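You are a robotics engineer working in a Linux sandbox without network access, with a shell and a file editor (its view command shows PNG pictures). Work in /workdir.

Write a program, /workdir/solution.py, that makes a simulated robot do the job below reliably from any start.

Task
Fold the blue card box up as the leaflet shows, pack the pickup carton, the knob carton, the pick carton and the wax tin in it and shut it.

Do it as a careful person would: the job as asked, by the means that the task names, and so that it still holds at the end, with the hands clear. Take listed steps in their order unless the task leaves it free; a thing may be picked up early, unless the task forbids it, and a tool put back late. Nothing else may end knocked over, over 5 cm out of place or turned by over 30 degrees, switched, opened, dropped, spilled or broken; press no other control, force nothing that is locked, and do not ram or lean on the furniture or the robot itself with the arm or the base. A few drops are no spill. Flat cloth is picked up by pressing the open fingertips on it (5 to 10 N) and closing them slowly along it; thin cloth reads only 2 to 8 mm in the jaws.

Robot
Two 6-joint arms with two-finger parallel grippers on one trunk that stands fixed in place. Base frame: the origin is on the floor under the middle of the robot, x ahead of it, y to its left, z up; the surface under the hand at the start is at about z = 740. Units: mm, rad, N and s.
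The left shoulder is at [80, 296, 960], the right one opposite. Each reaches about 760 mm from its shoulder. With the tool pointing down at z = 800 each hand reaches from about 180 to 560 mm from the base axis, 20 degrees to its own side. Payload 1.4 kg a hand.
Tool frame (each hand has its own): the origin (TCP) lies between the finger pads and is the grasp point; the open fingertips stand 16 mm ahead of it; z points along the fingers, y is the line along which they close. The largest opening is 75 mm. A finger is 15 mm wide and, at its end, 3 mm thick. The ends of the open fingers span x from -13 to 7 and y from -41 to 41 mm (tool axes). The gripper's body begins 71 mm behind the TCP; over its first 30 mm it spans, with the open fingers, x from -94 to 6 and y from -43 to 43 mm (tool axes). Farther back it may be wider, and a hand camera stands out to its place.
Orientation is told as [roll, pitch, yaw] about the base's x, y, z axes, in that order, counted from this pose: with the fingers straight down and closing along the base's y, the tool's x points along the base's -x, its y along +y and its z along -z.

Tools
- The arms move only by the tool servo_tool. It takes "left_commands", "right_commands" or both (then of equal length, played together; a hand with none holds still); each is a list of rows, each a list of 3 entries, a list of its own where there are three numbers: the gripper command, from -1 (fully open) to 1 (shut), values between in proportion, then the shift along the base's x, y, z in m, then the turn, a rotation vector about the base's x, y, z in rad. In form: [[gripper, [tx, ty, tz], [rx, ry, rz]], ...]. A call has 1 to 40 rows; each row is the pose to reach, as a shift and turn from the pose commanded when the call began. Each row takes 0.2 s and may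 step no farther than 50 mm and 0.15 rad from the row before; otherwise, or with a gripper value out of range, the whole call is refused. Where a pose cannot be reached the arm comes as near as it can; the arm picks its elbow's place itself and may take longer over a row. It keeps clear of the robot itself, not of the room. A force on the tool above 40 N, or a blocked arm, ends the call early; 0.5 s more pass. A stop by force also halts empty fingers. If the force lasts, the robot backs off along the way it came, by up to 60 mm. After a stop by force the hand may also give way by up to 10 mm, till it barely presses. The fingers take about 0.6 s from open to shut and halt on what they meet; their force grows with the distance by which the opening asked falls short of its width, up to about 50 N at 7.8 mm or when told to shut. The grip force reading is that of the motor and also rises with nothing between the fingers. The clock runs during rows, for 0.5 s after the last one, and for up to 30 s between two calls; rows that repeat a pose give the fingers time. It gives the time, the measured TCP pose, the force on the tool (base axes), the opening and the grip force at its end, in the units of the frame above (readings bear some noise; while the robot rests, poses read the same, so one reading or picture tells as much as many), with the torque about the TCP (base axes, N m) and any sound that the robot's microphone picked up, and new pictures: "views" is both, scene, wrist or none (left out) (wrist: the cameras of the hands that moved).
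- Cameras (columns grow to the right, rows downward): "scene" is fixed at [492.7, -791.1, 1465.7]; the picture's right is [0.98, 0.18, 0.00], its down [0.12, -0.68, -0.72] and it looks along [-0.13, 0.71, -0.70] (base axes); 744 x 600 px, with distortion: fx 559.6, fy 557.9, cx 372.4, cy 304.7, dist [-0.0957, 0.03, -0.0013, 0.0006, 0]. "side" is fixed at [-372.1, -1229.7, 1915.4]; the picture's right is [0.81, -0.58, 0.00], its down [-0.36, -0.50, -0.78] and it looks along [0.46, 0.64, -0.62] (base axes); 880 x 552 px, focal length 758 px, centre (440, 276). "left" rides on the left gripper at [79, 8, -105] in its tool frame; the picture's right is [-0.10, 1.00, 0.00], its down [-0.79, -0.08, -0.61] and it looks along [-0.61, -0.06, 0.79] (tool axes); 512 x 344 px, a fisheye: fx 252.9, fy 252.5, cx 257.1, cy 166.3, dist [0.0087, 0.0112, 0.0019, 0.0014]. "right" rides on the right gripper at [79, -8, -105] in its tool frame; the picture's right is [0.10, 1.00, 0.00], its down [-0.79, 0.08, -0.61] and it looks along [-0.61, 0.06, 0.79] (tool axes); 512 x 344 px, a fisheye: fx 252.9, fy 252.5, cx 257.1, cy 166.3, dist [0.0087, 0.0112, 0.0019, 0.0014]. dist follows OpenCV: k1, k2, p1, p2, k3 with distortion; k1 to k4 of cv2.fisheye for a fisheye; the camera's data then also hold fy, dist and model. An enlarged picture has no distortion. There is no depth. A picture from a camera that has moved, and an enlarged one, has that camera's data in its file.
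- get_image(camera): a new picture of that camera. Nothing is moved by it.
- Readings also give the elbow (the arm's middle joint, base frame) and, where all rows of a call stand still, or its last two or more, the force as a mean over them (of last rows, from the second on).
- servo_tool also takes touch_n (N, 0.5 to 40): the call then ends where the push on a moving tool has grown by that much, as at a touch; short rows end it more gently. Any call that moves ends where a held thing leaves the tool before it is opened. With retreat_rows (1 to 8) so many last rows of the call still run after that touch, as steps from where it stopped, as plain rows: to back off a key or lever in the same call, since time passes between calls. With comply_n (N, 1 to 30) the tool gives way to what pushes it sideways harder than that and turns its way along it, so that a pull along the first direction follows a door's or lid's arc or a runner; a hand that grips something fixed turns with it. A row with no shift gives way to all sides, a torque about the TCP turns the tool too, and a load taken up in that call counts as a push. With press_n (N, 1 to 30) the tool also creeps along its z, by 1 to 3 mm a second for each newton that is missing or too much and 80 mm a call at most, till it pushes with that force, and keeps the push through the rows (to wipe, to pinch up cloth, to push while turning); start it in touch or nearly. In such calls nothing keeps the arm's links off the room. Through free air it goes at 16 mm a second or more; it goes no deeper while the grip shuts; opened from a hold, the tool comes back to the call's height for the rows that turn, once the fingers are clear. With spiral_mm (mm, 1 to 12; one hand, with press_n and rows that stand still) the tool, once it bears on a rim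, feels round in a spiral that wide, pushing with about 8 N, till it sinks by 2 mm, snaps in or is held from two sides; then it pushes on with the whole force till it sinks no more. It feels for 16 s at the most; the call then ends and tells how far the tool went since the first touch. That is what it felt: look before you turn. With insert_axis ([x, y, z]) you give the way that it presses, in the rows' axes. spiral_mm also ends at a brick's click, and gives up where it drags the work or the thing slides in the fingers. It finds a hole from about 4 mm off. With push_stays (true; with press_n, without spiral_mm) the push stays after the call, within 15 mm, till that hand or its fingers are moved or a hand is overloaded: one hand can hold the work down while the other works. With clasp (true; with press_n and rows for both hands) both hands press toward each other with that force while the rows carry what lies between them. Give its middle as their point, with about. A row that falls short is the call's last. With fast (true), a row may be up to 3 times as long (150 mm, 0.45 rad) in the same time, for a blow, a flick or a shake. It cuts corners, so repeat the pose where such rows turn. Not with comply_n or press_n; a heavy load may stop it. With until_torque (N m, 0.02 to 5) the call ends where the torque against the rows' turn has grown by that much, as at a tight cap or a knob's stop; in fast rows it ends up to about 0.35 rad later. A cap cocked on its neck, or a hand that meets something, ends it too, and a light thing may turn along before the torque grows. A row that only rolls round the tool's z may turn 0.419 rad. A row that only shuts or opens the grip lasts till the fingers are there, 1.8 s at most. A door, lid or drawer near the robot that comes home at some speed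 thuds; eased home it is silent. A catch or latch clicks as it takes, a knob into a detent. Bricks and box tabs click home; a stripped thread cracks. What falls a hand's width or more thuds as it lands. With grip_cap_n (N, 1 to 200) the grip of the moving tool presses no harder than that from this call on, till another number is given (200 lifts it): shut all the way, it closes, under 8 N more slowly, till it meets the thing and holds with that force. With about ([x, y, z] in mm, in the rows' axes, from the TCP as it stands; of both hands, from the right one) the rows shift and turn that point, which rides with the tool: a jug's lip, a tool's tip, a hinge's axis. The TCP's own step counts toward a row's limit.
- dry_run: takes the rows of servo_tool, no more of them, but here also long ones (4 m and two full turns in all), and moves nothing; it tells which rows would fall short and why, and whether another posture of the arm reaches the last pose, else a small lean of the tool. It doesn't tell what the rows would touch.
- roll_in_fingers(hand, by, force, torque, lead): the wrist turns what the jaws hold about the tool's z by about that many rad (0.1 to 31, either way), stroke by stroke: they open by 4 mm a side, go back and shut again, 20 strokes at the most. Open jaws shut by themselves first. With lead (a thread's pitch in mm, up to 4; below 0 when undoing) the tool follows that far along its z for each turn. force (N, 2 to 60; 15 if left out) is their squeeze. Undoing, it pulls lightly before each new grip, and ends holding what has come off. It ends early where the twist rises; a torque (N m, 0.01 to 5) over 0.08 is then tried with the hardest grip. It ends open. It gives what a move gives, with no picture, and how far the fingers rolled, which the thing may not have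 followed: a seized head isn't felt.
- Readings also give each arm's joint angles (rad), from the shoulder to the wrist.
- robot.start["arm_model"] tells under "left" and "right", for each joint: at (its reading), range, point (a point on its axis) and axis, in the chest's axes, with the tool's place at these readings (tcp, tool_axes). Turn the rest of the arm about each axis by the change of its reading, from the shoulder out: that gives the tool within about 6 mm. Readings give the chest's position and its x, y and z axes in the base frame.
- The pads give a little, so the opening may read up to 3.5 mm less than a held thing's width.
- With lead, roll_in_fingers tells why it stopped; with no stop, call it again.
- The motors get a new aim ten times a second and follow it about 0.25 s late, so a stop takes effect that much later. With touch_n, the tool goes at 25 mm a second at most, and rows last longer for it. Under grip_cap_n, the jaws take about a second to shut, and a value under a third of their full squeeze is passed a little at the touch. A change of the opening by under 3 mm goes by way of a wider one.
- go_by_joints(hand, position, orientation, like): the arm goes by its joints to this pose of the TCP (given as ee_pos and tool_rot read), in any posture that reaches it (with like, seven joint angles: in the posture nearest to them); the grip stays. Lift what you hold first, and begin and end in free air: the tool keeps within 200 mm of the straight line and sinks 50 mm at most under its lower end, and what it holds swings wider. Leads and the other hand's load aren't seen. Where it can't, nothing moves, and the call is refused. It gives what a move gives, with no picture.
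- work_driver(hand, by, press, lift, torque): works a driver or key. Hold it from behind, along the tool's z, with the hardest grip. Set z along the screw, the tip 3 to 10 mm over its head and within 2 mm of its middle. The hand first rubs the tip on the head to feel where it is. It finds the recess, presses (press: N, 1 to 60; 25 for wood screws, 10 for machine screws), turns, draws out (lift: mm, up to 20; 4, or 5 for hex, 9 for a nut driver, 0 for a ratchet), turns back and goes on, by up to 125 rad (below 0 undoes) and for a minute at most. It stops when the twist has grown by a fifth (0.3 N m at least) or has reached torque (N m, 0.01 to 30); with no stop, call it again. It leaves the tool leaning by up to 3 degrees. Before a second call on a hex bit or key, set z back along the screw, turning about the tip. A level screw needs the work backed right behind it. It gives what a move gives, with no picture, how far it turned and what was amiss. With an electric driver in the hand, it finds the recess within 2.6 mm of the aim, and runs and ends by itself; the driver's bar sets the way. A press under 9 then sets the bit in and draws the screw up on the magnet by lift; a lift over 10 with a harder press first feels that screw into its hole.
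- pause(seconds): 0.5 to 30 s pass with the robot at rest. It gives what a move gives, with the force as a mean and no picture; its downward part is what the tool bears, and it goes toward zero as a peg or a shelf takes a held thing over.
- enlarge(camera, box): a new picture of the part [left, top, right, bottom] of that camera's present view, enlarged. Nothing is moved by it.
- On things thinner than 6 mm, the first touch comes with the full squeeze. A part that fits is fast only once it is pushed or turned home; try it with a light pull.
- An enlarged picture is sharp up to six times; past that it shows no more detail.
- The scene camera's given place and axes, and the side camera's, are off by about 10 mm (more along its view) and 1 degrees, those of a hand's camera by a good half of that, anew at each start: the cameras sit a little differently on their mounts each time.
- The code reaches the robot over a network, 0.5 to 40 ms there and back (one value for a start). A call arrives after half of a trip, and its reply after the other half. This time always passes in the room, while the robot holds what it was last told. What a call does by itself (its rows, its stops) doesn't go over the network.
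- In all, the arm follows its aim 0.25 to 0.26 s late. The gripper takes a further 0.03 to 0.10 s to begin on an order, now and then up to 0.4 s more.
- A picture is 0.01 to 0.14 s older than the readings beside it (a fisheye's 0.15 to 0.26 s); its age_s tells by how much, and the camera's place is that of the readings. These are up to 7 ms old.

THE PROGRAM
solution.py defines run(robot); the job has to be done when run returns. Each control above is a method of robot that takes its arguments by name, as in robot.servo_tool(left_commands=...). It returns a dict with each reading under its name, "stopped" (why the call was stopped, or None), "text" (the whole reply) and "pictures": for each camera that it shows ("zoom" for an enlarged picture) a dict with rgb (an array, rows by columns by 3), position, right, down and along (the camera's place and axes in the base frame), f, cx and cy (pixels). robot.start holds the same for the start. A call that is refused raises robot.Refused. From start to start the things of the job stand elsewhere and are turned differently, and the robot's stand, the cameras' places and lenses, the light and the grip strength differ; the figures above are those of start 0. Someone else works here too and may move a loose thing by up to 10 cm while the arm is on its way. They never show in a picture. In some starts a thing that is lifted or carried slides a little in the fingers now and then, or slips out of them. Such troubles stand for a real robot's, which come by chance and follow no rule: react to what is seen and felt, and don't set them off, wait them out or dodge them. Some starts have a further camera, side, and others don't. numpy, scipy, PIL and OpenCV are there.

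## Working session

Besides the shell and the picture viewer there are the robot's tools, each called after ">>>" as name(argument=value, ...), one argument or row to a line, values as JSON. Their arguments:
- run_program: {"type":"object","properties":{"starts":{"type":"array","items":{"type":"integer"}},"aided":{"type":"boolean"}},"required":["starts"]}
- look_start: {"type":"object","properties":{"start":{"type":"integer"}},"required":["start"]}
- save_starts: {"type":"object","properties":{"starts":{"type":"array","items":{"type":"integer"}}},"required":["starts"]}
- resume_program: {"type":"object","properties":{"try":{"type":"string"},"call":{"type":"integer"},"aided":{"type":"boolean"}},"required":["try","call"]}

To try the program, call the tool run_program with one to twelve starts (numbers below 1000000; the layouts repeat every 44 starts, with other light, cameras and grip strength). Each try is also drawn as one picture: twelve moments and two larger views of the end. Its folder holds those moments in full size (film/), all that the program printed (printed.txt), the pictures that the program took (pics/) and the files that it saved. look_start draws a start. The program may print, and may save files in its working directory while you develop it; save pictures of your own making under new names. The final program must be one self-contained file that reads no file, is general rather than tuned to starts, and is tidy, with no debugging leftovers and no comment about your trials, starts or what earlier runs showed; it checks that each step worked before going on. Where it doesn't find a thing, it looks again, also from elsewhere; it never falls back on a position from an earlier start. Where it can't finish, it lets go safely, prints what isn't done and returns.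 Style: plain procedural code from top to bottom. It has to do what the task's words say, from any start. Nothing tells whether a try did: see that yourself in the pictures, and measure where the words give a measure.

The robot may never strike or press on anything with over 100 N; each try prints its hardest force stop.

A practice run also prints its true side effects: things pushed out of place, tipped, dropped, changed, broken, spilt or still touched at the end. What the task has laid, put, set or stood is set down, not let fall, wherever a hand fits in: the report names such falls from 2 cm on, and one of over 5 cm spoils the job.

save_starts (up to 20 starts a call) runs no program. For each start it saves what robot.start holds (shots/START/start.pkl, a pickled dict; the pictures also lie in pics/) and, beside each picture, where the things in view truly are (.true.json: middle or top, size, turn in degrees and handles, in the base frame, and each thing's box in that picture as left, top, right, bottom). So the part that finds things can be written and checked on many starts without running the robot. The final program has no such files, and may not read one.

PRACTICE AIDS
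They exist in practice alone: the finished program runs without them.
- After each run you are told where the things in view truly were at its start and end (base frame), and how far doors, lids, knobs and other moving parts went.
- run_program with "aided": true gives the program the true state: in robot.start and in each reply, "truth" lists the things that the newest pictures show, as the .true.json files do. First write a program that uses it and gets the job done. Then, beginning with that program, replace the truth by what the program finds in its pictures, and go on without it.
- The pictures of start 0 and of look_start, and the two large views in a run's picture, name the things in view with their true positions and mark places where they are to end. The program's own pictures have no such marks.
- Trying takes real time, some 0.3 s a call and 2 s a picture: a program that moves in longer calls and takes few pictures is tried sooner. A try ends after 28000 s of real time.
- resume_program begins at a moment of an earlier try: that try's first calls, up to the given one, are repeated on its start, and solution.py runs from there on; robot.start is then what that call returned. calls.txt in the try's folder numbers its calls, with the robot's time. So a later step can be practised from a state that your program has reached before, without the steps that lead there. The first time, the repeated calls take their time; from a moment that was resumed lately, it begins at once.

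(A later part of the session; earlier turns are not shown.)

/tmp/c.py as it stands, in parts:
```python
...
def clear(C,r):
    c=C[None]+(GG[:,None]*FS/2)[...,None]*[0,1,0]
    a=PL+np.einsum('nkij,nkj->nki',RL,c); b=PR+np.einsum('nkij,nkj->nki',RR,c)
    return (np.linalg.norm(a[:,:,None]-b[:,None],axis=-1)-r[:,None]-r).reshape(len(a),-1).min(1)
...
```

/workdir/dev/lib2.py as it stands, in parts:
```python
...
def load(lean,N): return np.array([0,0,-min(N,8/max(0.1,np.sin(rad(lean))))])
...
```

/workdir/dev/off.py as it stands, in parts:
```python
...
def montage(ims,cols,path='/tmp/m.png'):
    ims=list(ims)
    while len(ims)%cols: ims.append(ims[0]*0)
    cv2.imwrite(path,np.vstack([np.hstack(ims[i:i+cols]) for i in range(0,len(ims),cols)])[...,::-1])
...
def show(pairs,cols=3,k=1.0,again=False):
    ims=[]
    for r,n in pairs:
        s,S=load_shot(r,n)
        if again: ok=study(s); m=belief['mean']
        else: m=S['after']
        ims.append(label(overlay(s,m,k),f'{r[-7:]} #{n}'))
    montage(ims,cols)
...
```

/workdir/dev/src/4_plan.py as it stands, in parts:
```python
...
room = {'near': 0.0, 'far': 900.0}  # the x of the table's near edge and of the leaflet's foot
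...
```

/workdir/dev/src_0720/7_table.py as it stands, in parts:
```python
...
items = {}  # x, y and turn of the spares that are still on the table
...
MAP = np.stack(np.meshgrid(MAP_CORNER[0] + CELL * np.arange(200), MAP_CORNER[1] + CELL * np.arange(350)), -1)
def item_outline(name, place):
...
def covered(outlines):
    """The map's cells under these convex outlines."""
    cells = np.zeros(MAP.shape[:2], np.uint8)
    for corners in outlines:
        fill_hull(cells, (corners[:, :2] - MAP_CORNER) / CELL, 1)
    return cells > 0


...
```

```bash
cd /workdir/dev; cat src/7_table.py src/8_look.py; cat off.py; cat t4.py t6.py
```

```text
# ---------------------------------------------------------------- seeing the table and the spares

# Length, width and height of each spare, and its place in the box: u, v and turn.
Item = namedtuple('Item', 'length width height slot')
ITEMS = {'pickup carton': Item(82, 46, 26, (8, 0, -90)), 'knob carton': Item(56, 36, 24, (64, 5, -90)),
         'pick carton': Item(50, 38, 18, (-52, 28, 0)), 'wax tin': Item(47, 47, 19, (-52, -33, 0))}
items = {}  # x, y and turn of the spares that are still on the table

CELL = 4.0
MAP_CORNER = np.array([60.0, -780.0])
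MAP = np.stack(np.meshgrid(MAP_CORNER[0] + CELL * np.arange(200), MAP_CORNER[1] + CELL * np.arange(350)), -1)


def item_outline(name, place):
    item = ITEMS[name]
    if item.length == item.width:
        corners = np.array([(cos(a), sin(a)) for a in range(0, 360, 20)])
    else:
        corners = np.array([(-1, -1), (1, -1), (1, 1), (-1, 1)])
    return corners * [item.length / 2, item.width / 2] @ spin(2, rad(place[2]))[:2, :2].T + place[:2]


def covered(outlines):
    """The map's cells under these convex outlines."""
    cells = np.zeros(MAP.shape[:2], np.uint8)
    for corners in outlines:
        fill_hull(cells, (corners[:, :2] - MAP_CORNER) / CELL, 1)
    return cells > 0


def footprint(states):
    return covered(outline(state, name) for state in states for name in PANELS)


def distance_to(cells):
    return CELL * np.minimum(cv2.distanceTransform((~cells).astype(np.uint8), cv2.DIST_L2, 5), 100)


def on_map(values, points):
    return sample(values, (points[..., :2] - MAP_CORNER) / CELL)


def things(but=None):
    """The cells taken by all that lies about, but for the box and the named spare."""
    return room['clutter'] | covered(item_outline(name, place) for name, place in items.items() if name != but)


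def hues(shot):
    """Against the table's colour, as logarithms: green over red, blue over red, and brightness."""
    logs = np.log(shot.rgb + 6)
    hue = np.stack([logs[..., 1] - logs[..., 0], logs[..., 2] - logs[..., 0], logs.max(-1)], -1)
    x, y = np.moveaxis(on_plane(camera(shot), 0), -1, 0)
    wood = (shot.seen > 0) & (x > room['near'] + 10) & (x < room['far']) & (np.abs(y + 100) < 450) & (hue[..., 1] < -0.3)
    lens = lenses[shot.hand]
    if wood.sum() > 12000 or 'wood' not in lens:
        lens['wood'] = np.median(hue[wood if wood.any() else shot.seen > 0], 0)
    return np.moveaxis(hue - lens['wood'], -1, 0)


def coloured(name, green, blue, bright):
    """The pixels that have a spare's colour: surely so, and allowing for glare."""
    tint = green - 0.45 * blue
    if name == 'pickup carton':
        grey = (blue < 1.0) & (np.abs(green - 0.35 * blue) < 0.2)
        black = grey & (blue > -0.3) & (bright < np.where(blue > 0.12, -0.6, -1.05))
        return black, black | grey & (blue > 0.12) & (bright < 0.7 * blue - 0.55)
    if name == 'knob carton':
        return (tint > 0.2) & (blue < -0.1) & (green < 0.25), (tint > np.where(bright > 0.17, 0.03, 0.09)) & (blue < 0.4) & (green < 0.3)
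    if name == 'pick carton':
        return [(green > least) & (green - 0.6 * blue > 0.05) & (blue - green < 0.35) for least in (0.35, 0.2)]
    return tint < -0.25, tint < -0.13


def silhouette(cam, name, place, base):
    corners = item_outline(name, place)
    return project(cam, np.array([(*c, TABLE + base + z) for c in corners for z in (0, ITEMS[name].height)]))


def fit_item(shot, name, patch, place, base):
    """Fits a spare's silhouette to a patch of pixels. Gives how well it fits, and the place."""
    cam = camera(shot)
    rows, columns = np.nonzero(patch)
    pad = int(0.6 * max(np.ptp(rows), np.ptp(columns))) + 4
    corner = np.maximum([columns.min() - pad, rows.min() - pad], 0)
    window = np.s_[corner[1]:rows.max() + pad, corner[0]:columns.max() + pad]
    zoom = max(1, 80 // pad)
    own, seen = (cv2.resize(m[window].astype(np.uint8), None, fx=zoom, fy=zoom, interpolation=cv2.INTER_NEAREST)
                 for m in (patch, shot.seen))

    def overlap(trial):
        mask = np.zeros_like(own)
        fill_hull(mask, (silhouette(cam, name, trial, base) - corner + 0.5) * zoom - 0.5, 1)
        whole, shown, common = (cv2.countNonZero(m) for m in (mask, mask & seen, mask & own))
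        return common / (shown + cv2.countNonZero(own) - common) - 0.15 * (1 - shown / max(whole, 1))
    place = max((np.r_[place, turn] for turn in range(0, 180, 15)), key=overlap)
    for step in (6, 6, 3, 3, 1.5, 1.5, 0.7):
        for axis in np.diag([1, 1, 1.5]):
            place = max((place + k * step * axis for k in (0, -1, 1)), key=overlap)
    return overlap(place), place


def foreign(green, blue, bright):
    """The pixels that are not the table, lit or shaded."""
    return (np.abs(green) > 0.17) | (np.abs(blue) > 0.28) | (bright < -1.0)


def patches(mask):
    """The connected parts of a mask, their holes filled."""
    mask = cv2.morphologyEx(mask.astype(np.uint8), cv2.MORPH_CLOSE, np.ones((3, 3)))
    mask = cv2.morphologyEx(ndimage.binary_fill_holes(mask).astype(np.uint8), cv2.MORPH_OPEN, np.ones((4, 4)))
    _, labels, stats, _ = cv2.connectedComponentsWithStats(mask)
    return [labels == label for label in np.flatnonzero(stats[1:, cv2.CC_STAT_AREA] > 80) + 1]


def find_item(shot, name, base=0.0):
    """How well the picture shows this spare, from 0 to 1, and where."""
    cam, hue = camera(shot), hues(shot)
    ground = on_plane(cam, base + 0.7 * ITEMS[name].height)
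    steep = norm(ground - cam.position[:2], axis=-1) < 1.7 * (cam.position[2] - TABLE)
    table = (shot.seen > 0) & (ground[..., 0] > room['near'] - 10) & steep
    bare = ~foreign(*hue) | (shot.blue > 0.4)
    masks, best = coloured(name, *hue), (0.0, None)
    for patch in (patch & table for mask in masks for patch in patches(mask & table)):
        place = ground[patch].mean(0)
        area = cv2.contourArea(cv2.convexHull(silhouette(cam, name, np.r_[place, 0], base).astype(np.float32)))
        if 0.4 < patch.sum() / area < 1.5 and masks[0][patch].mean() > 0.08 and place[0] > room['near'] + 10:
            rating, place = fit_item(shot, name, patch, place, base)
            away = cv2.distanceTransform((~patch).astype(np.uint8), cv2.DIST_L2, 3) / np.sqrt(area)
            around = bare[(away > 0.15) & (away < 0.35) & (shot.seen > 0)]
            rating *= min(1, around.sum() / (0.65 * around.size + 1))
            if name in items and norm(place[:2] - items[name][:2]) > 40:
                rating -= 0.3 * on_map(room['clutter'].astype(float), place[None])[0]
            best = max(best, (rating, place), key=lambda found: found[0])
    return best


def map_table(shots):
    """Finds the table's near edge and marks the cells at which the pictures show something else."""
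    room.update(near=box['x'] - 100, far=box['x'] + 160)
    ground = np.dstack([MAP, np.full(MAP.shape[:2], TABLE)])
    weights, brightness, odd = [], [], []
    for shot in shots:
        cam, hue = camera(shot), hues(shot)
        pixels = project(cam, ground)
        weights.append(sample(shot.seen, pixels, 0) * (norm(ground - cam.position, axis=-1) / 300) ** -4)
        brightness.append(sample(hue[2], pixels))
        odd.append(sample(foreign(*hue).astype(np.float32), pixels))
    total = np.sum(weights, 0)
    brightness, odd = (np.sum(np.multiply(weights, values), 0) / (total + 1e-9) for values in (brightness, odd))
    x, y = MAP[0, :, 0], MAP[:, 0, 1]
    step = np.where((total[:, 4:] > 0) & (total[:, :-4] > 0), np.clip(brightness[:, 4:] - brightness[:, :-4], -1, 1), 0)
    expected = (x[2:-2] < box['x'] - 80) & (x[2:-2] > box['x'] - 280)
    room['near'] = x[2 + np.argmax(step[np.abs(y + 100) < 350].mean(0) * expected)]
    clutter = ((odd > 0.55) | (total == 0)) & (distance_to(footprint([box])) > 14) & (MAP[..., 0] > room['near'] + 20)
    room['clutter'] = ndimage.binary_opening(clutter, np.ones((2, 2)))


def sort_clutter():
    """Takes the spares off the map and finds the leaflet's foot."""
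    own = distance_to(covered(item_outline(name, place) for name, place in items.items()))
    labels = ndimage.label(room['clutter'])[0]
    small = [label for label in np.unique(labels[own < 10]) if (labels == label).sum() * CELL ** 2 < 16000]
    room['clutter'] &= ~np.isin(labels, small) & (own > 16)
    x, taken = MAP[0, :, 0], room['clutter'][np.abs(MAP[:, 0, 1] - box['y']) < 200].mean(0)
    room['far'] = x[np.argmax((taken > 0.25) & (x > box['x'] + 100) | (x == x[-1]))]


# ---------------------------------------------------------------- looking

def viewpoint(target, height, yaw=0, pitch=0, roll=0, gap=75):
    """The pose whose camera, this high over the target, has it in the free half of its picture."""
    R = spin(2, rad(yaw)) @ spin(1, rad(pitch)) @ spin(0, rad(roll)) @ DOWNWARD
    ray = R @ [-sin(20), 0, cos(20)]
    return Way(target + ray * height / ray[2] - R @ [79, 0, -105], R, gap)


def raised_folds():
    """The folds that are bent and free to move."""
    return [name for name in FOLDS if abs(box[name]) > 8 and name not in locked + ['top']]


def study_afresh(shot):
    """Studies a picture again, as if the angles of the raised panels in it were not known."""
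    cov, shown = belief['cov'].copy(), edges_in_view(shot, belief['mean']).panel
    doubted = {name: box[name] for name in raised_folds() if list(PANELS).index(name) in shown and doubt(name) <= 6}
    expect(12, doubted)
    if doubted and study(shot):
        return True
    belief['cov'] = cov
    return False


def look(hand):
    """Takes a picture and learns from it. Gives it, and whether it bore the belief out."""
    shot = take_shot(hand)
    fits = study(shot) or study_afresh(shot)
    if fits:
        set_offset(hand, rad(belief['mean'][OFFSETS[hand]] + belief['mean'][POSTURE[hand]]))
    return shot, fits


def view_gain(hand, view, wanted):
    """How much of the wanted numbers' doubt a picture from this pose should take away."""
    q = joints_at(hand, view) - arms[hand]['offset']
    shot = masked(Shot(hand, q, view.gap, balls_of(OTHER[hand])))
    edges = edges_in_view(shot, belief['mean'])
    if edges.weight.sum() < 25:
        return 0
    slopes, cov = edge_slopes(shot, belief['mean'], edges), belief['cov'].copy()
    cov[POSTURE[hand]] = cov[:, POSTURE[hand]] = 0
    cov[POSTURE[hand], POSTURE[hand]] = 0.3 ** 2
    after = np.linalg.inv(np.linalg.inv(cov) + slopes.T * edges.weight @ slopes / 3 ** 2)
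    return np.log(cov.diagonal()[wanted] / after.diagonal()[wanted]).sum()


def best_view(hands, targets, wanted):
    """Of some free poses drawn by lot, the one that tells most about the wanted numbers."""
    lots, rated = link['lots'], []
    for _ in range(600):
        hand, target = hands[lots.integers(len(hands))], targets[lots.integers(len(targets))]
        view = viewpoint(target, *lots.uniform([200, -100, -30, -35], [330, 100, 20, 35]), goal(hand).gap)
        balls, least = sweep(hand, [view])
        if (least > 15 and (balls[0, :, 2] - RADII).min() > 825 and off_panels(balls, [box])[0] > 20
                and off_arm(balls, balls_of(OTHER[hand]))[0] > 15 and (view.p + view.R @ lenses[hand]['at'])[0] > 200):
            far = np.abs(joints_at(hand, view) - joints_at(hand, goal(hand))).max()
            crossed = SIDE[hand] * (view.p[1] - goal(OTHER[hand]).p[1]) < 0
            rated.append((view_gain(hand, view, wanted) / (1 + 0.12 * far + 2 * crossed), hand, view))
            if len(rated) == 30:
                break
    if not rated:
        raise Failure('no free view of the box')
    return max(rated, key=lambda option: option[0])[1:]


def inspect(*names):
    """Looks at the box from elsewhere until its place and these folds are known."""
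    misses = 0
    for _ in range(8):
        unknown = [name for name in names if doubt(name) > 3.5]
        if not unknown and doubt('x') < 7:
            return
        hand, view = best_view([hand for hand in SIDE if arms[hand]['hold'] is None and not carrying(hand)],
                               [outline(box, name).mean(0) for name in ['floor'] + unknown],
                               [STATE_KEYS.index(key) for key in unknown or ('x', 'y', 'turn')])
        travel(hand, view)
        if not look(hand)[1]:
            misses += 1
            expect_slide(20)
            if misses % 2 == 0:
                expect(12, {name: box[name] for name in raised_folds()})
    if doubt('x') >= 7:
        raise Failure('the box cannot be made out')
    expect(3, {name: box[name] for name in names if doubt(name) > 3.5})  # hidden from all sides, so as it should be


def approach(hand, first):
    """Goes to a move's first way point, as first() gives it, and makes sure of the box from there or from elsewhere."""
    planned = first()
    travel(hand, planned)
    fits = look(hand)[1]
    if not fits:
        expect_slide(20)
        inspect()
    far, turned = apart(planned, first())
    if far > 30 or turned > 0.25:
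        raise Setback('the box has been moved')
    if not fits:
        travel(hand, first())
        look(hand)


def view_of(hand, x, y, height, yaw):
    """A reachable pose that shows this place of the table past the robot's stand."""
    def rating(view):
        passing = x + ((view.p + view.R @ lenses[hand]['at'])[0] - x) * (PLATE[1, 2] - TABLE) / height
        return min(sweep(hand, [view])[1], 12, passing - PLATE[1, 0] - 20)
    return max((viewpoint(np.array([x, y, TABLE]), height, yaw * share, pitch)
                for share in (1, 0.5, 0) for pitch in (0, -12, 10, 22, -24, -36)), key=rating)


def sight(name):
    """Finds a spare afresh: where it was last seen, or else anywhere on the table."""
    last = [(*items[name][:2], yaw) for yaw in (0, -45)] if name in items else []
    for x, y, yaw in last + [(x, y, yaw) for yaw in (25, -35) for y in (150, -50, 320) for x in (300, 560)]:
        travel('left', view_of('left', x, y, 290, yaw))
        rating, place = find_item(look('left')[0], name)
        if rating > 0.7:
            items[name] = place
            return
    raise Failure(f'the {name} cannot be found')


def survey():
    """Finds the box, calibrates both arms on it, and maps the table."""
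    shots = []
    for hand, places in (('right', ((330, -500), (540, -350), (340, -190), (250, -300), (430, -100))),
                         ('left', ((290, 200), (590, 170), (440, 0), (250, 50), (380, 320)))):
        park(OTHER[hand])
        for count, (x, y) in enumerate(places, 1):
            travel(hand, view_of(hand, x, y, 340, 0))
            shots.append(take_shot(hand))
            if count >= 3 and calibrate_mount(shots[-count:]):
                break
    shots = sorted(map(masked, shots), key=lambda shot: -np.count_nonzero((shot.blue > 0.5) & shot.seen))
    for shot in shots:
        study(shot)
    inspect()
    for hand in ('left', 'right'):
        park(OTHER[hand])
        for _ in range(3):
            travel(*best_view([hand], [over_floor(box, 0, v, 0) for v in (100, -50, -220)], OFFSETS[hand]))
            shots.append(look(hand)[0])
    for hand in SIDE:
        redraw(POSTURE[hand], 0, 0.3)
    map_table(shots)
    for name in ITEMS:
        rating, place = max((find_item(shot, name) for shot in shots), key=lambda found: found[0])
        if rating > 0.75:
            items[name] = place
        else:
            sight(name)
    sort_clutter()


"""offline helpers: loads the sources into this namespace"""
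import glob,time,sys,pickle,json,os
exec(''.join(open(f).read() for f in sorted(glob.glob('/workdir/dev/src/[0-9]_*.py'))))
np.set_printoptions(precision=1,suppress=True,linewidth=170)
def boot(r):
    now.clear(); now.update(r)
    for h in SIDE: arms[h]=dict(goal=measured(h),aim=measured(h),lead=np.zeros(6),offset=np.zeros(6),hold=None)
    start_belief(r)
def truth_of(s):
    T={}
    for f in glob.glob(f'/workdir/shots/{s}/pics/*.true.json'):
        for t in json.load(open(f))['things']: T[t['name']]=t
    return T
def overlay(shot,mean=None,k=1.5,g=0.7):
    mean=belief['mean'] if mean is None else mean
    im=(255*(np.clip(shot.rgb,0,255)/255)**g).astype(np.uint8); im[shot.seen==0]//=2
    im=cv2.resize(im,None,fx=k,fy=k,interpolation=cv2.INTER_CUBIC)
    e=edges_in_view(shot,mean); there=agreement(shot,mean)[2]
    for p,t in zip(e.pixels,there): cv2.circle(im,tuple(np.round((p+.5)*k-.5).astype(int).tolist()),1,(0,255,0) if t else (255,0,0),-1)
    return im
def montage(ims,cols,path='/tmp/m.png'):
    ims=list(ims)
    while len(ims)%cols: ims.append(ims[0]*0)
    cv2.imwrite(path,np.vstack([np.hstack(ims[i:i+cols]) for i in range(0,len(ims),cols)])[...,::-1])
def rundir(r): return glob.glob(f'/workdir/runs/{r}*')[0] if not os.path.isdir(f'/workdir/runs/{r}') else f'/workdir/runs/{r}'
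def load_shot(r,k):
    d=rundir(r); S=pickle.load(open(f'{d}/shot{k:03d}.pkl','rb'))
    if lenses.get('_r')!=d: lenses.update(pickle.load(open(f'{d}/lenses.pkl','rb'))); lenses['_r']=d
    belief.update({a:b.copy() for a,b in S['belief'].items()}); box.update(state_of(belief['mean'])); room.update(S['room'])
    s=Shot(*S['shot']); s=s._replace(others=np.vstack([s.others[:1]]*3+[s.others]+[s.others[-1:]]*(len(BALLS)-3-len(s.others))) if len(s.others)<len(BALLS) else s.others); lenses[s.hand].pop('wood',None)
    if S['wood'] is not None: lenses[s.hand]['wood']=S['wood']
    for h in SIDE: arms[h]=dict(goal=Way(np.zeros(3),np.eye(3),0,S['load']),offset=np.zeros(6),hold=None)
    return coloured_shot(s._replace(rgb=s.rgb.astype(np.float32))),S
def label(im,t):
    cv2.putText(im,t,(4,14),0,0.5,(255,255,0),1); return im
def show(pairs,cols=3,k=1.0,again=False):
    ims=[]
    for r,n in pairs:
        s,S=load_shot(r,n)
        if again: ok=study(s); m=belief['mean']
        else: m=S['after']
        ims.append(label(overlay(s,m,k),f'{r[-7:]} #{n}'))
    montage(ims,cols)
exec(open('/workdir/dev/x/log.py').read().split("def say")[0].split('TRACE=[]')[1])
def T_of(r):
    T={}
    for t in r.get('truth',[]):
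        n=t['name']
        if n=='blue card box': T.update(x=t['centre'][0],y=t['centre'][1],turn=wrapped(t['yaw']+180))
        elif 'now' in t and 'blue' in n: T[AB[n[14:]]]=t['now']
        elif n in ITEMS: T[n]=np.r_[t['centre'],t['yaw']]
    return T
_TR={}
def trace(r):
    if r not in _TR: _TR[r]={t['n']:t for t in pickle.load(open(rundir(r)+'/trace.pkl','rb'))}
    return _TR[r]
def at_call(r,n):
    t=trace(r)[n]; now.clear(); now.update(t['r']); box.update(t['box'])
    for h in SIDE: arms[h]={a:Way(*b) if a in('goal','aim') else b for a,b in t['arms'][h].items()}
    return t
def calls(r,a,b,hand=None,name=None,keys=()):
    for n in range(a,b+1):
        if n not in trace(r): continue
        t=at_call(r,n); T=T_of(now); hs=[h for h in SIDE if h+'_commands' in t['k']] or ([hand] if hand else [])
        for h in hs:
            if hand and h!=hand: continue
            o,ax=hinge(box,name) if name else frame(box)[::-1]
            def loc(w): return (w.p+w.R@TIP-o)@ax
            g,m=goal(h),true_pose(h)
            print(n,h[0],t['k'].get(h+'_commands',t['name']),'goal',loc(g),f'g{g.gap:.0f}','load',g.load[:3]@ax,'err',loc(m)-loc(g),'rot',deg(to_rotvec(m.R@g.R.T))@ax,f"gap {m.gap:.1f} ff {now[h+'_finger_force']:.1f} F",np.array(now[h+'_wrist_force'])@ax,*[f'{short(k)}={T[k]:.0f}' for k in keys if k in T],(now.get('stopped') or '')[:40])
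exec(open('off.py').read())
def cc(r,a,b):
    for n in range(a,b+1):
        if n not in trace(r): continue
        t=at_call(r,n); hs=[h for h in SIDE if h+'_commands' in t['k']]
        if not hs: continue
        h=hs[0]; g,m=goal(h),true_pose(h); B={x:balls_at(x,joints_at(x,measured(x)),opening(x)) for x in SIDE}
        D=norm(B['left'][:,None]-B['right'][None],axis=-1)-RADII[:,None]-RADII; i,j=np.unravel_index(D.argmin(),D.shape)
        print(n,h[0],t['k'][h+'_commands'],'goal',g.p+g.R@TIP-[0,0,740],'true',m.p+m.R@TIP-[0,0,740],'z',m.R[:,2].round(2).tolist(),f"gap {m.gap:.0f} armdist {D.min():.0f} {i},{j}",(now.get('stopped') or '')[:30], *re.findall(r'would meet[^)]*',now['text'])[:1])
if __name__=='__main__': cc(sys.argv[1],int(sys.argv[2]),int(sys.argv[3]))
exec(open('t2.py').read().split('def f(a)')[0])
for name,x,y,t in [('pick carton',620,91,128),('pick carton',621,-27,44),('pickup carton',705,116,42),('pick carton',692,183,143),('pickup carton',636,118,59),('pickup carton',653,119,27),('wax tin',671,155,0),('wax tin',196,181,0),('wax tin',232,46,0),('pickup carton',632,100,101),('pickup carton',690,140,120),('knob carton',244,48,143),('knob carton',239,124,10),('pickup carton',640,120,70),('pickup carton',420,90,8),('pickup carton',200,150,90),('pickup carton',680,-50,100)]:
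    items.clear(); items[name]=np.array([x,y,t*1.]); t0=time.time(); b,e=plan_aside(name,())
    print(name,x,y,t,f'{b.score:.0f}',b.grasp and {k:v if isinstance(v,str) else round(v) for k,v in b.grasp.items()},e,f'{time.time()-t0:.1f}s')
```

```bash
cd /workdir/dev; python3 t4.py 097_start18 27 50; echo; python3 t4.py 097_start3 28 42; python3 - <<'E'
exec(open('off.py').read())
show([('097_start18',13),('097_start18',14),('097_start18',15),('097_start3',13),('097_start3',14),('097_start6',13)],3,1.0)
E
```

```text
27 r 1 goal [ 292.6 -307.2  183.6] true [ 292.5 -306.2  184.7] z [0.35, 0.17, -0.92] gap 75 armdist 524 1,6 
28 l 19 goal [679.3 158.6  83. ] true [688.  160.  102.2] z [0.55, -0.47, -0.69] gap 72 armdist 458 2,19 
29 l 1 goal [679.3 158.6  83. ] true [687.7 159.2 101.7] z [0.55, -0.47, -0.69] gap 72 armdist 458 2,19 
30 l 14 goal [534.  140.2 212.8] true [536.9 139.2 213.2] z [0.41, -0.0, -0.91] gap 75 armdist 365 33,35 
31 l 1 goal [534.  140.2 212.8] true [536.2 138.6 213.1] z [0.41, -0.0, -0.91] gap 75 armdist 364 33,35 
32 l 15 goal [679.3 158.6  83. ] true [680.6 159.9  87.8] z [0.52, -0.48, -0.71] gap 72 armdist 457 2,19 
33 l 4 goal [680.6 159.9  87.8] true [681.1 158.9  88.4] z [0.52, -0.48, -0.71] gap 75 armdist 457 2,19 
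34 r 4 goal [ 293.  -306.4  186.1] true [ 292.9 -306.4  186.1] z [0.35, 0.16, -0.92] gap 75 armdist 457 2,19 
35 l 1 goal [681.1 158.9 103.4] true [676.7 159.   94.3] z [0.5, -0.47, -0.72] gap 75 armdist 457 2,19 
38 l 3 goal [688.7 144.6  84.9] true [688.4 144.2  88. ] z [0.61, -0.34, -0.71] gap 75 armdist 429 7,35 
39 l 1 goal [688.7 144.6  84.9] true [688.3 143.8  87.8] z [0.61, -0.34, -0.71] gap 75 armdist 429 7,35 
40 l 2 goal [687.  135.   50.9] true [698.3 132.4  78.6] z [0.69, -0.27, -0.67] gap 75 armdist 409 7,35 
41 l 1 goal [687.  135.   50.9] true [694.  132.2  68.1] z [0.68, -0.27, -0.68] gap 75 armdist 410 7,35 
42 l 1 goal [687.  135.   50.9] true [692.  132.9  61.3] z [0.67, -0.27, -0.7] gap 75 armdist 410 7,35 
43 l 4 goal [687.  135.   18.9] true [701.  128.8  44.4] z [0.69, -0.28, -0.66] gap 75 armdist 411 7,35 
44 l 5 goal [687.  135.   18.9] true [696.9 124.4  33.8] z [0.68, -0.3, -0.67] gap 0 armdist 411 7,35 
45 l 3 goal [687.  135.   18.9] true [695.8 128.3  25.7] z [0.68, -0.28, -0.68] gap 75 armdist 413 7,35 
46 l 4 goal [687.  135.   84.9] true [685.7 131.9  81.7] z [0.64, -0.27, -0.72] gap 75 armdist 410 7,35 
47 l 4 goal [685.7 131.9  81.7] true [684.8 131.3  80.4] z [0.64, -0.28, -0.72] gap 75 armdist 410 7,35 
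48 r 4 goal [ 292.9 -306.4  186. ] true [ 292.9 -306.4  186. ] z [0.35, 0.16, -0.92] gap 75 armdist 410 7,35 
49 l 2 goal [684.8 131.3 102.3] true [682.  132.   93.4] z [0.62, -0.27, -0.73] gap 75 armdist 410 7,35 

28 l 21 goal [696.2  89.7  85.5] true [693.6  87.6  84.2] z [0.79, 0.16, -0.6] gap 75 armdist 391 13,50 
29 l 1 goal [696.2  89.7  85.5] true [693.6  87.3  84.4] z [0.79, 0.16, -0.6] gap 75 armdist 390 13,50 
30 l 9 goal [419.  105.3 240.3] true [419.5 104.5 240.8] z [0.59, -0.0, -0.81] gap 75 armdist 386 8,2 
31 l 1 goal [419.  105.3 240.3] true [419.6 104.6 240.7] z [0.59, -0.0, -0.81] gap 75 armdist 386 8,2 
32 l 10 goal [696.2  89.7  85.5] true [695.6  91.6  85.6] z [0.78, 0.16, -0.6] gap 75 armdist 394 13,50 
33 l 2 goal [694.7  90.8  51.5] true [695.7  90.6  54. ] z [0.81, 0.07, -0.59] gap 75 armdist 416 7,50 
34 l 1 goal [694.7  90.8  51.5] true [695.5  90.7  53.5] z [0.8, 0.07, -0.59] gap 75 armdist 416 7,50 
35 l 1 goal [694.7  90.8  51.5] true [693.5  91.6  49.4] z [0.8, 0.07, -0.6] gap 75 armdist 417 7,50 
36 l 4 goal [694.7  90.8  19.5] true [693.2  91.4  24.9] z [0.8, 0.06, -0.6] gap 75 armdist 417 7,50 
37 l 5 goal [694.7  90.8  19.5] true [704.1  89.8  36. ] z [0.83, 0.05, -0.55] gap 0 armdist 419 7,50 
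38 l 3 goal [694.7  90.8  19.5] true [702.4  90.3  31.7] z [0.82, 0.05, -0.56] gap 75 armdist 419 7,50 
39 l 3 goal [694.7  90.8  85.5] true [694.9  91.6  80.4] z [0.8, 0.06, -0.6] gap 75 armdist 413 13,50 
40 l 4 goal [694.9  91.6  80.4] true [694.9  92.   79.6] z [0.8, 0.06, -0.6] gap 75 armdist 413 13,50 
41 r 4 goal [ 451.1 -415.1  126. ] true [ 451.2 -414.7  126.2] z [-0.1, 0.27, -0.96] gap 75 armdist 413 13,50 
42 l 2 goal [694.9  92.  102.9] true [692.6  94.1  91.5] z [0.78, 0.07, -0.62] gap 75 armdist 410 13,50 
```

View /tmp/m.png

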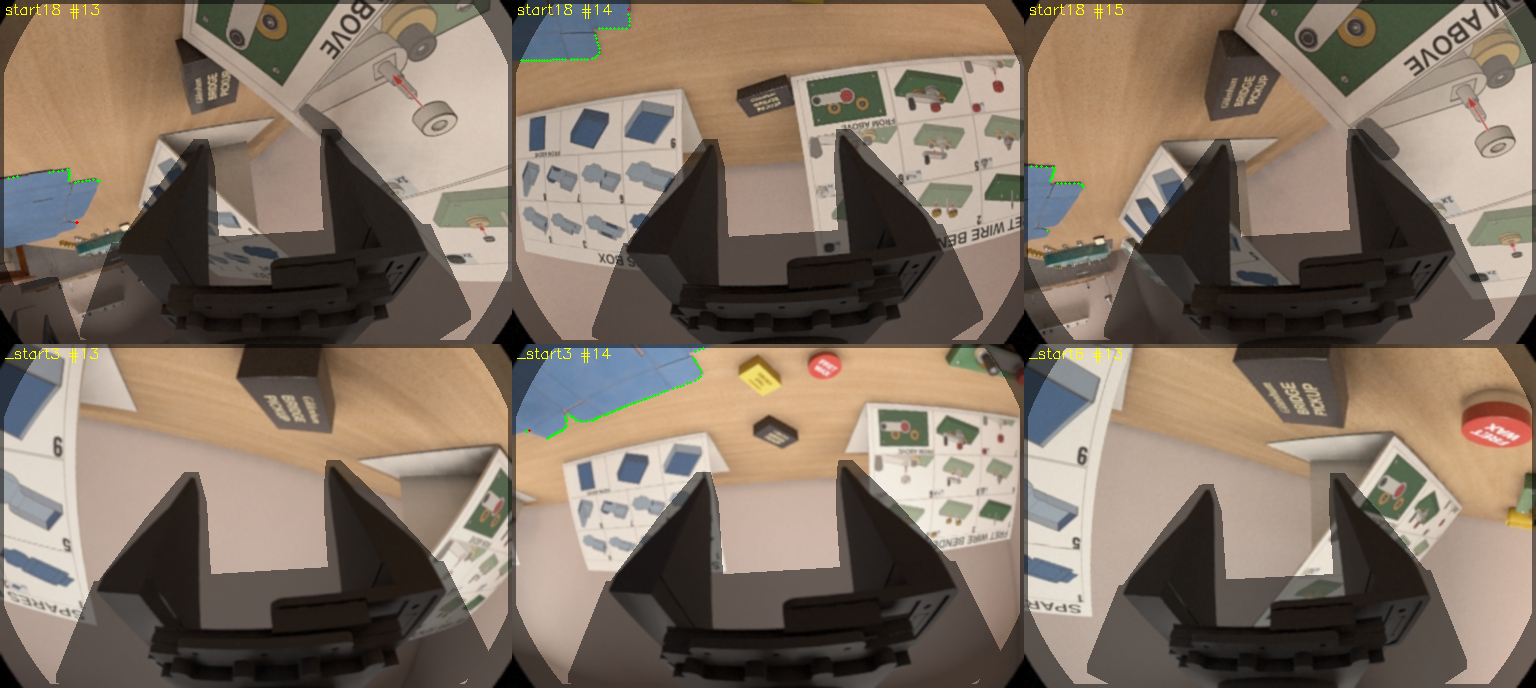

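```bash
cd /workdir/dev; cat x/log.py | head -80; python3 - <<'E'
exec(open('off.py').read())
ims=[]
for s in (3,6,17,18):
    S=pickle.load(open(f'/workdir/runs/097_start{s}/state1.pkl','rb'))
    print(S.keys())
    room.update(S['room']); items.clear(); items.update(S['items'])
    im=np.zeros(MAP.shape[:2]+(3,),np.uint8); im[room['clutter']]=200
    im[covered(item_outline(n,p) for n,p in items.items())]=(255,0,0)
    im[:,int((room['far']-60)/4)]=(0,255,0); im[:,int((room['near']-60)/4)]=(0,255,0)
    for y in range(-700,600,100): im[int((y+780)/4),::4]=(0,120,255)
    ims.append(cv2.resize(im[::-1],None,fx=2,fy=2,interpolation=cv2.INTER_NEAREST))
montage(ims,4)
E
```

```text
# ---- development logging
import pickle,time,traceback,base64
DEV=dict(n=0,depth=0,shots=0,stop=None,resume=None); LOG=open('log.txt','w'); TRACE=[]
AB={'right side':'side-','left side':'side+','right front ear':'front ear-','left front ear':'front ear+','right back ear':'back ear-','left back ear':'back ear+','front wall':'front','wall top':'top','inner wall':'inner','back wall':'back','lid':'lid','right lid wing':'wing-','left lid wing':'wing+','lid flap':'flap'}
SH={'side':'S','front ear':'FE','back ear':'BE','wing':'W','front':'FW','top':'WT','inner':'IW','back':'BW','lid':'LID','flap':'FL'}
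def short(n): b=n.rstrip('+-'); return SH.get(b,b)+n[len(b):]
def say(*a): print(f"{DEV['n']:4d} {now.get('time',0):5.0f}",' '*DEV['depth']+' '.join(map(str,a)),file=LOG,flush=True)
def truth():
    T={}
    for t in now.get('truth',[]):
        n=t['name']
        if n=='blue card box': T.update(x=t['centre'][0],y=t['centre'][1],turn=wrapped(t['yaw']+180))
        elif 'now' in t and 'blue' in n: T[AB[n[14:]]]=t['now']
        elif n in ITEMS: T[n]=np.r_[t['centre'],t['yaw']]
    return T
class Spy:
    def __init__(s,r): s.r=r; s.start=r.start; s.Refused=r.Refused
    def __getattr__(s,name):
        def call(**k):
            r=getattr(s.r,name)(**k); DEV['n']+=1
            TRACE.append(dict(n=DEV['n'],name=name,k={a:(len(b) if isinstance(b,list) else b) for a,b in k.items()},arms={h:dict(arms[h]) for h in arms},box=dict(box),r={a:b for a,b in r.items() if a!='pictures'}))
            t=r['text']
            if r.get('stopped'): say('STOP',r['stopped'][:130])
            for w in ('click','thud','crack','would meet','short of','could not'):
                if w in t: i=t.index(w); say('TEXT',t[max(0,i-50):i+50].replace('\n',' '))
            return r
        return call
def fmt(a):
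    if isinstance(a,Plan): return f'P({a.score:.0f} {a.grasp} {a.hold and a.hold[0]})'.replace("'",'')
    if isinstance(a,dict): return '('+' '.join(f'{a[k]:.0f}' for k in ('x','y','turn'))+')' if 'turn' in a else str(a).replace("'",'')
    if isinstance(a,(float,np.floating)): return f'{a:.0f}'
    if isinstance(a,np.ndarray): return str(a.round()) if a.size<5 else '.'
    if isinstance(a,tuple): return ' '.join(map(fmt,a))
    return '.' if callable(a) or isinstance(a,list) else str(a)
def traced(name,result=False,quiet=False):
    f=globals()[name]
    def g(*a,**k):
        if not quiet: say(name,*map(fmt,a))
        DEV['depth']+=1; t=time.process_time()
        try:
            r=f(*a,**k)
            if result: say(name+' ->',fmt(r),f'{time.process_time()-t:.0f}s')
            return r
        except (Setback,Failure) as e:
            if not hasattr(e,'told'): e.told=1; say('!!',type(e).__name__,str(e)[:130])
            raise
        finally: DEV['depth']-=1
    globals()[name]=g
for n_ in 'fold crease lift bend move_box put_aside pack pick_up put_down sight roll_front seat press_front swing_back lower_lid take_lid_over tuck_flap press_lid back_off hold_down'.split(): traced(n_)
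for n_ in 'choose_place make_room squeeze_front plan_aside'.split(): traced(n_,True,True)
for n_ in 'approach inspect travel'.split(): traced(n_,False,True)
_study,_find,_over=study,find_item,overbend
def overbend(hand,name,grasp,over):
    n=DEV['n']; _over(hand,name,grasp,over); say('overbend',DEV['n']-n,'calls',f'{norm(goal(hand).load[:3]):.0f}N','true',fmt(truth().get(name)))
def study(shot):
    b0={k:v.copy() for k,v in belief.items()}; box0=dict(box); t=time.process_time(); ok=_study(shot); T=truth(); DEV['shots']+=1
    pickle.dump(dict(shot=tuple(shot._replace(rgb=shot.rgb.round().astype(np.uint8),blue=None,contrast=None,seen=None)),belief=b0,after=belief['mean'].copy(),load=goal(shot.hand).load,T=T,n=DEV['n'],room={k:room[k] for k in ('near','far')},wood=lenses[shot.hand].get('wood')),open(f"shot{DEV['shots']:03d}.pkl",'wb'))
    _,w,th=agreement(shot,belief['mean'])
    pos=' '.join(f"{box[k]:.0f}"+(f"({box[k]-T[k]:+.0f})" if k in T else '') for k in ('x','y','turn'))
    ang=[f"{short(k)}={box[k]:.0f}"+('?' if doubt(k)>3.5 else '')+(f"/{T[k]:.0f}" if k in T else '') for k in FOLDS if abs(box[k]-box0[k])>2.5 or doubt(k)>3.5 or b0['cov'][3+FOLDS.index(k),3+FOLDS.index(k)]>12 or k in T and abs(T[k]-box[k])>3]
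    say(f"look#{DEV['shots']}{shot.hand[0]}",'ok' if ok else 'BAD',f'{(w*th).sum():.0f}/{w.sum():.0f}',pos,*ang); return ok
def find_item(shot,name,base=0.0):
    r=_find(shot,name,base); T=truth()
    if DEV['shots']>12: say('item',name,f'{r[0]:.2f}',fmt(r[1]),fmt(T.get(name)))
    return r
def snapshot(k):
    pickle.dump(dict(k=k,n=DEV['n'],shots=DEV['shots'],belief=belief,arms={h:{a:tuple(b) if isinstance(b,Way) else b for a,b in arms[h].items()} for h in arms},box=box,items=items,room=room,locked=locked,wood={h:lenses[h].get('wood') for h in SIDE},lots=link['lots']),open(f'state{k}.pkl','wb'))
def run(robot):
    t0=time.process_time(); spy=Spy(robot); first=0
    if DEV['resume'] and robot.start['time']>1:
        now.update(robot.start); P={}
        for h,l in pickle.loads(base64.b64decode(DEV['lenses'])).items():
            m=measured(h); A=m.R@l['axes']
            P[h]=dict(position=m.p+m.R@l['at'],right=A[:,0],down=A[:,1],along=A[:,2],f=l['focal'][0],fy=l['focal'][1],cx=l['centre'][0],cy=l['centre'][1],dist=l['dist'],rgb=np.zeros((344,512,3)))
        spy.start={**robot.start,'pictures':P}
    begin(spy)
    pickle.dump({h:{k:v for k,v in lenses[h].items()} for h in SIDE},open('lenses.pkl','wb'))
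    if DEV['resume'] and robot.start['time']>1:
        S=pickle.loads(base64.b64decode(DEV['resume'])); first=S['k']; DEV.update(n=S['n'],shots=S['shots']); link['lots']=S['lots']; locked.extend(S.get('locked',[]))
        for a,b in ((belief,'belief'),(box,'box'),(items,'items'),(room,'room')): a.update(S[b])
dict_keys(['k', 'n', 'shots', 'belief', 'arms', 'box', 'items', 'room', 'locked', 'wood', 'lots'])
dict_keys(['k', 'n', 'shots', 'belief', 'arms', 'box', 'items', 'room', 'locked', 'wood', 'lots'])
dict_keys(['k', 'n', 'shots', 'belief', 'arms', 'box', 'items', 'room', 'locked', 'wood', 'lots'])
dict_keys(['k', 'n', 'shots', 'belief', 'arms', 'box', 'items', 'room', 'locked', 'wood', 'lots'])
```

View /tmp/m.png

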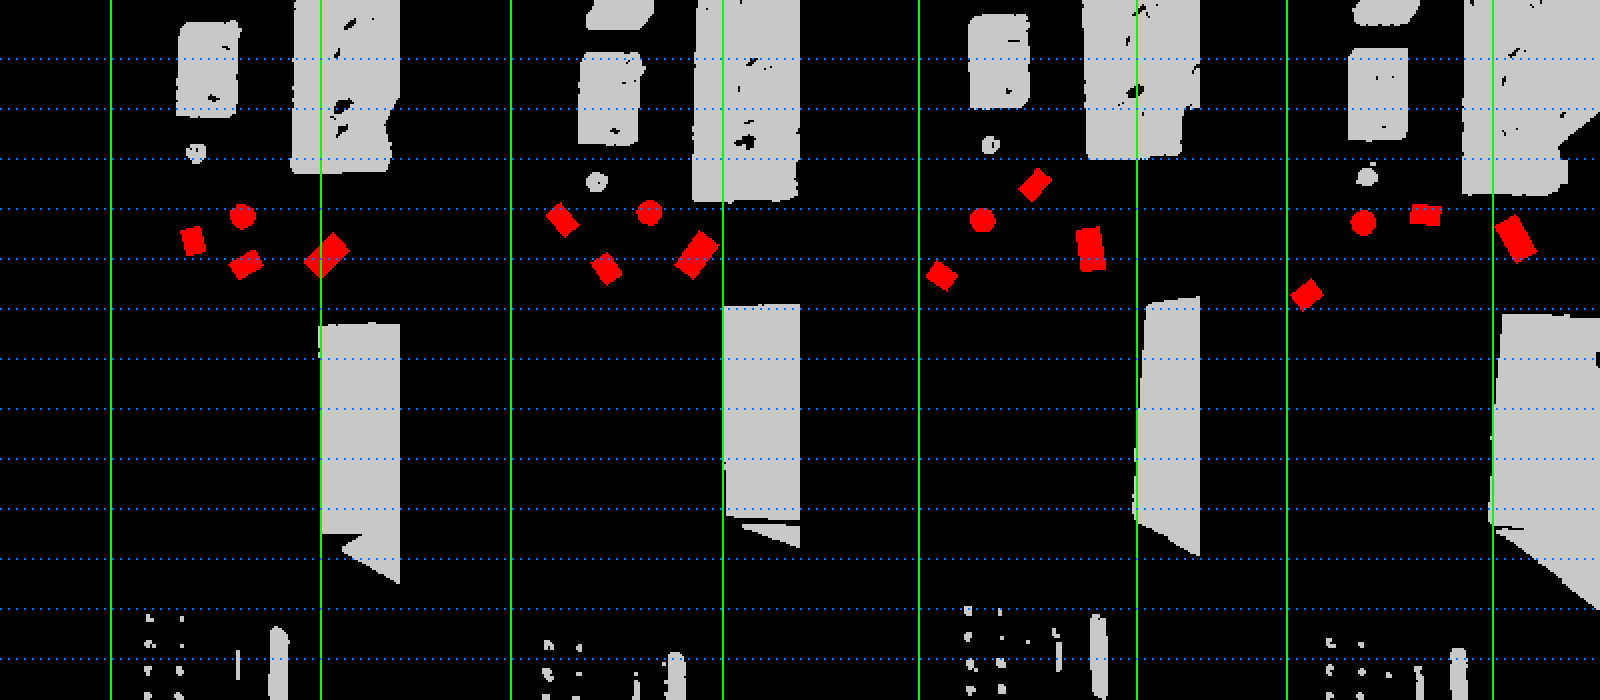

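```bash
cd /workdir/dev; cp -r src src_0815; grep -n "room\[" src/*.py | grep -v "'near'" ; grep -n "room" mock2.py t2.py x/log.py build.py | head -30; cat ed.py; cat t2.py | head -20; sed -n 80,120p x/log.py; cat build.py
```

```text
src/4_plan.py:35:    leaflet = 0.82 * (room['far'] + 0.7 * height - x)
src/7_table.py:45:    return room['clutter'] | covered(item_outline(name, place) for name, place in items.items() if name != but)
src/7_table.py:132:                rating -= 0.3 * on_map(room['clutter'].astype(float), place[None])[0]
src/7_table.py:155:    room['clutter'] = ndimage.binary_opening(clutter, np.ones((2, 2)))
src/7_table.py:161:    labels = ndimage.label(room['clutter'])[0]
src/7_table.py:163:    room['clutter'] &= ~np.isin(labels, small) & (own > 16)
src/7_table.py:164:    x, taken = MAP[0, :, 0], room['clutter'][np.abs(MAP[:, 0, 1] - box['y']) < 200].mean(0)
src/7_table.py:165:    room['far'] = x[np.argmax((taken > 0.25) & (x > box['x'] + 100) | (x == x[-1]))]
src/9_steps.py:212:    clutter, rated = room['clutter'] & (distance_to(footprint([box])) > 14), []
mock2.py:61:for a,b in ((belief,'belief'),(box,'box'),(items,'items'),(room,'room')): a.update(S[b])
mock2.py:66:now.update(M.r); say('near',room['near'],'far',room['far'],fmt(box),*[fmt(p) for p in items.values()])
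t2.py:5:for a,b in ((belief,'belief'),(box,'box'),(items,'items'),(room,'room')): a.update(S[b])
t2.py:6:room['clutter'][:]=False; room['near']=140; room['far']=900
x/log.py:50:for n_ in 'choose_place make_room squeeze_front plan_aside'.split(): traced(n_,True,True)
x/log.py:57:    pickle.dump(dict(shot=tuple(shot._replace(rgb=shot.rgb.round().astype(np.uint8),blue=None,contrast=None,seen=None)),belief=b0,after=belief['mean'].copy(),load=goal(shot.hand).load,T=T,n=DEV['n'],room={k:room[k] for k in ('near','far')},wood=lenses[shot.hand].get('wood')),open(f"shot{DEV['shots']:03d}.pkl",'wb'))
x/log.py:67:    pickle.dump(dict(k=k,n=DEV['n'],shots=DEV['shots'],belief=belief,arms={h:{a:tuple(b) if isinstance(b,Way) else b for a,b in arms[h].items()} for h in arms},box=box,items=items,room=room,locked=locked,wood={h:lenses[h].get('wood') for h in SIDE},lots=link['lots']),open(f'state{k}.pkl','wb'))
x/log.py:80:        for a,b in ((belief,'belief'),(box,'box'),(items,'items'),(room,'room')): a.update(S[b])
x/log.py:90:            if k==0: say('room',room['near'],room['far'],*[n[:6]+fmt(p) for n,p in items.items()])
import re
def sub(f,old,new,count=1):
    p=f'/workdir/dev/src/{f}.py' if f[0].isdigit() else f; s=open(p).read()
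    assert s.count(old)>=1,('missing',f,old[:60]); assert count!=1 or s.count(old)==1,('many',f,old[:60])
    open(p,'w').write(s.replace(old,new))
def fn(f,name,new):
    """replace a top-level def"""
    p=f'/workdir/dev/src/{f}.py'; s=open(p).read()
    m=re.search(rf'^def {name}\(.*?(?=^\S|\Z)',s,re.S|re.M) if False else None
    i=s.index(f'\ndef {name}(')+1; m=re.compile(r'\n\n\n(?=\S)|\n+\Z').search(s,i)
    j=m.start(); new=new.strip('\n')
    open(p,'w').write(s[:i]+new+s[j:] if new else s[:i]+s[m.end():])
exec(open('off.py').read())
from multiprocessing import Pool
S=pickle.load(open(rundir('095_start0')+'/state7.pkl','rb'))
boot(pickle.load(open('/workdir/shots/0/start.pkl','rb')))
for a,b in ((belief,'belief'),(box,'box'),(items,'items'),(room,'room')): a.update(S[b])
room['clutter'][:]=False; room['near']=140; room['far']=900
def f(a):
    name,x,y,t=a; items.clear(); items[name]=np.array([x,y,t*1.])
    if on_map(distance_to(footprint([box])),item_outline(name,items[name])).min()<6: return '  ##'
    b,e=plan_aside(name,())
    return f'{b.score:4.0f}'
if __name__=='__main__':
  P=Pool(2)
  for name in ('pickup carton','knob carton'):
    xy=[(175,150),(195,150),(215,150),(240,50),(215,-50),(420,65),(520,-50),(620,-30),(680,-50),(640,120),(680,120),(705,116),(730,150),(750,200)]; ts=range(0,180,20)
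    r=P.map(f,[(name,x,y,t) for x,y in xy for t in ts]); print(name,*[f'{t:4d}' for t in ts])
    for i,p in enumerate(xy): print(f'{str(p):13s}',*r[i*len(ts):(i+1)*len(ts)])
        for a,b in ((belief,'belief'),(box,'box'),(items,'items'),(room,'room')): a.update(S[b])
        for h in SIDE:
            arms[h]={a:Way(*b) if a in('goal','aim') else b for a,b in S['arms'][h].items()}
            if S['wood'][h] is not None: lenses[h]['wood']=S['wood'][h]
    try:
        for k,(name,step) in enumerate(STEPS):
            if k<first: continue
            if k==DEV['stop']: break
            if k: snapshot(k)
            say('==',k,name,f'cpu {time.process_time()-t0:.0f}'); caution.update(DARING); step()
            if k==0: say('room',room['near'],room['far'],*[n[:6]+fmt(p) for n,p in items.items()])
        else: k+=1
        snapshot(k); print('reached',k); persist(withdraw)
    except Failure as e: print('FAILED in',k,e)
    except Exception: say(traceback.format_exc()); print('CRASH in',k,traceback.format_exc()[-400:])
    finally:
        pickle.dump([{**t,'arms':{h:{a:tuple(b) if isinstance(b,Way) else b for a,b in x.items()} for h,x in t['arms'].items()}} for t in TRACE],open('trace.pkl','wb'))
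"""build.py [dev suffix | stop=K | from=RUN:K ...]: concatenates the sources (and dev suffixes) into solution.py"""
import sys,glob,base64,pickle
src=''.join(open(f).read() for f in sorted(glob.glob('/workdir/dev/src/[0-9]_*.py'))).rstrip()+'\n'
for a in sys.argv[1:]:
    if a.startswith('stop='): src+=f"DEV['stop']={a[5:]}\n"
    elif a.startswith('from='):
        run,k=a[5:].split(':'); raw=open(f'/workdir/runs/{run}/state{k}.pkl','rb').read(); print('resume at call',pickle.loads(raw)['n'])
        src+=f"DEV['resume']={base64.b64encode(raw)!r}\n"
        L=pickle.load(open(f'/workdir/runs/{run}/lenses.pkl','rb')); L={h:{k:v for k,v in L[h].items() if k not in ('rays','circle')} for h in L}
        src+=f"DEV['lenses']={base64.b64encode(pickle.dumps(L))!r}\n"
    else: src+='\n'+open(f'/workdir/dev/x/{a}.py').read()
open('/workdir/solution.py','w').write(src)
```

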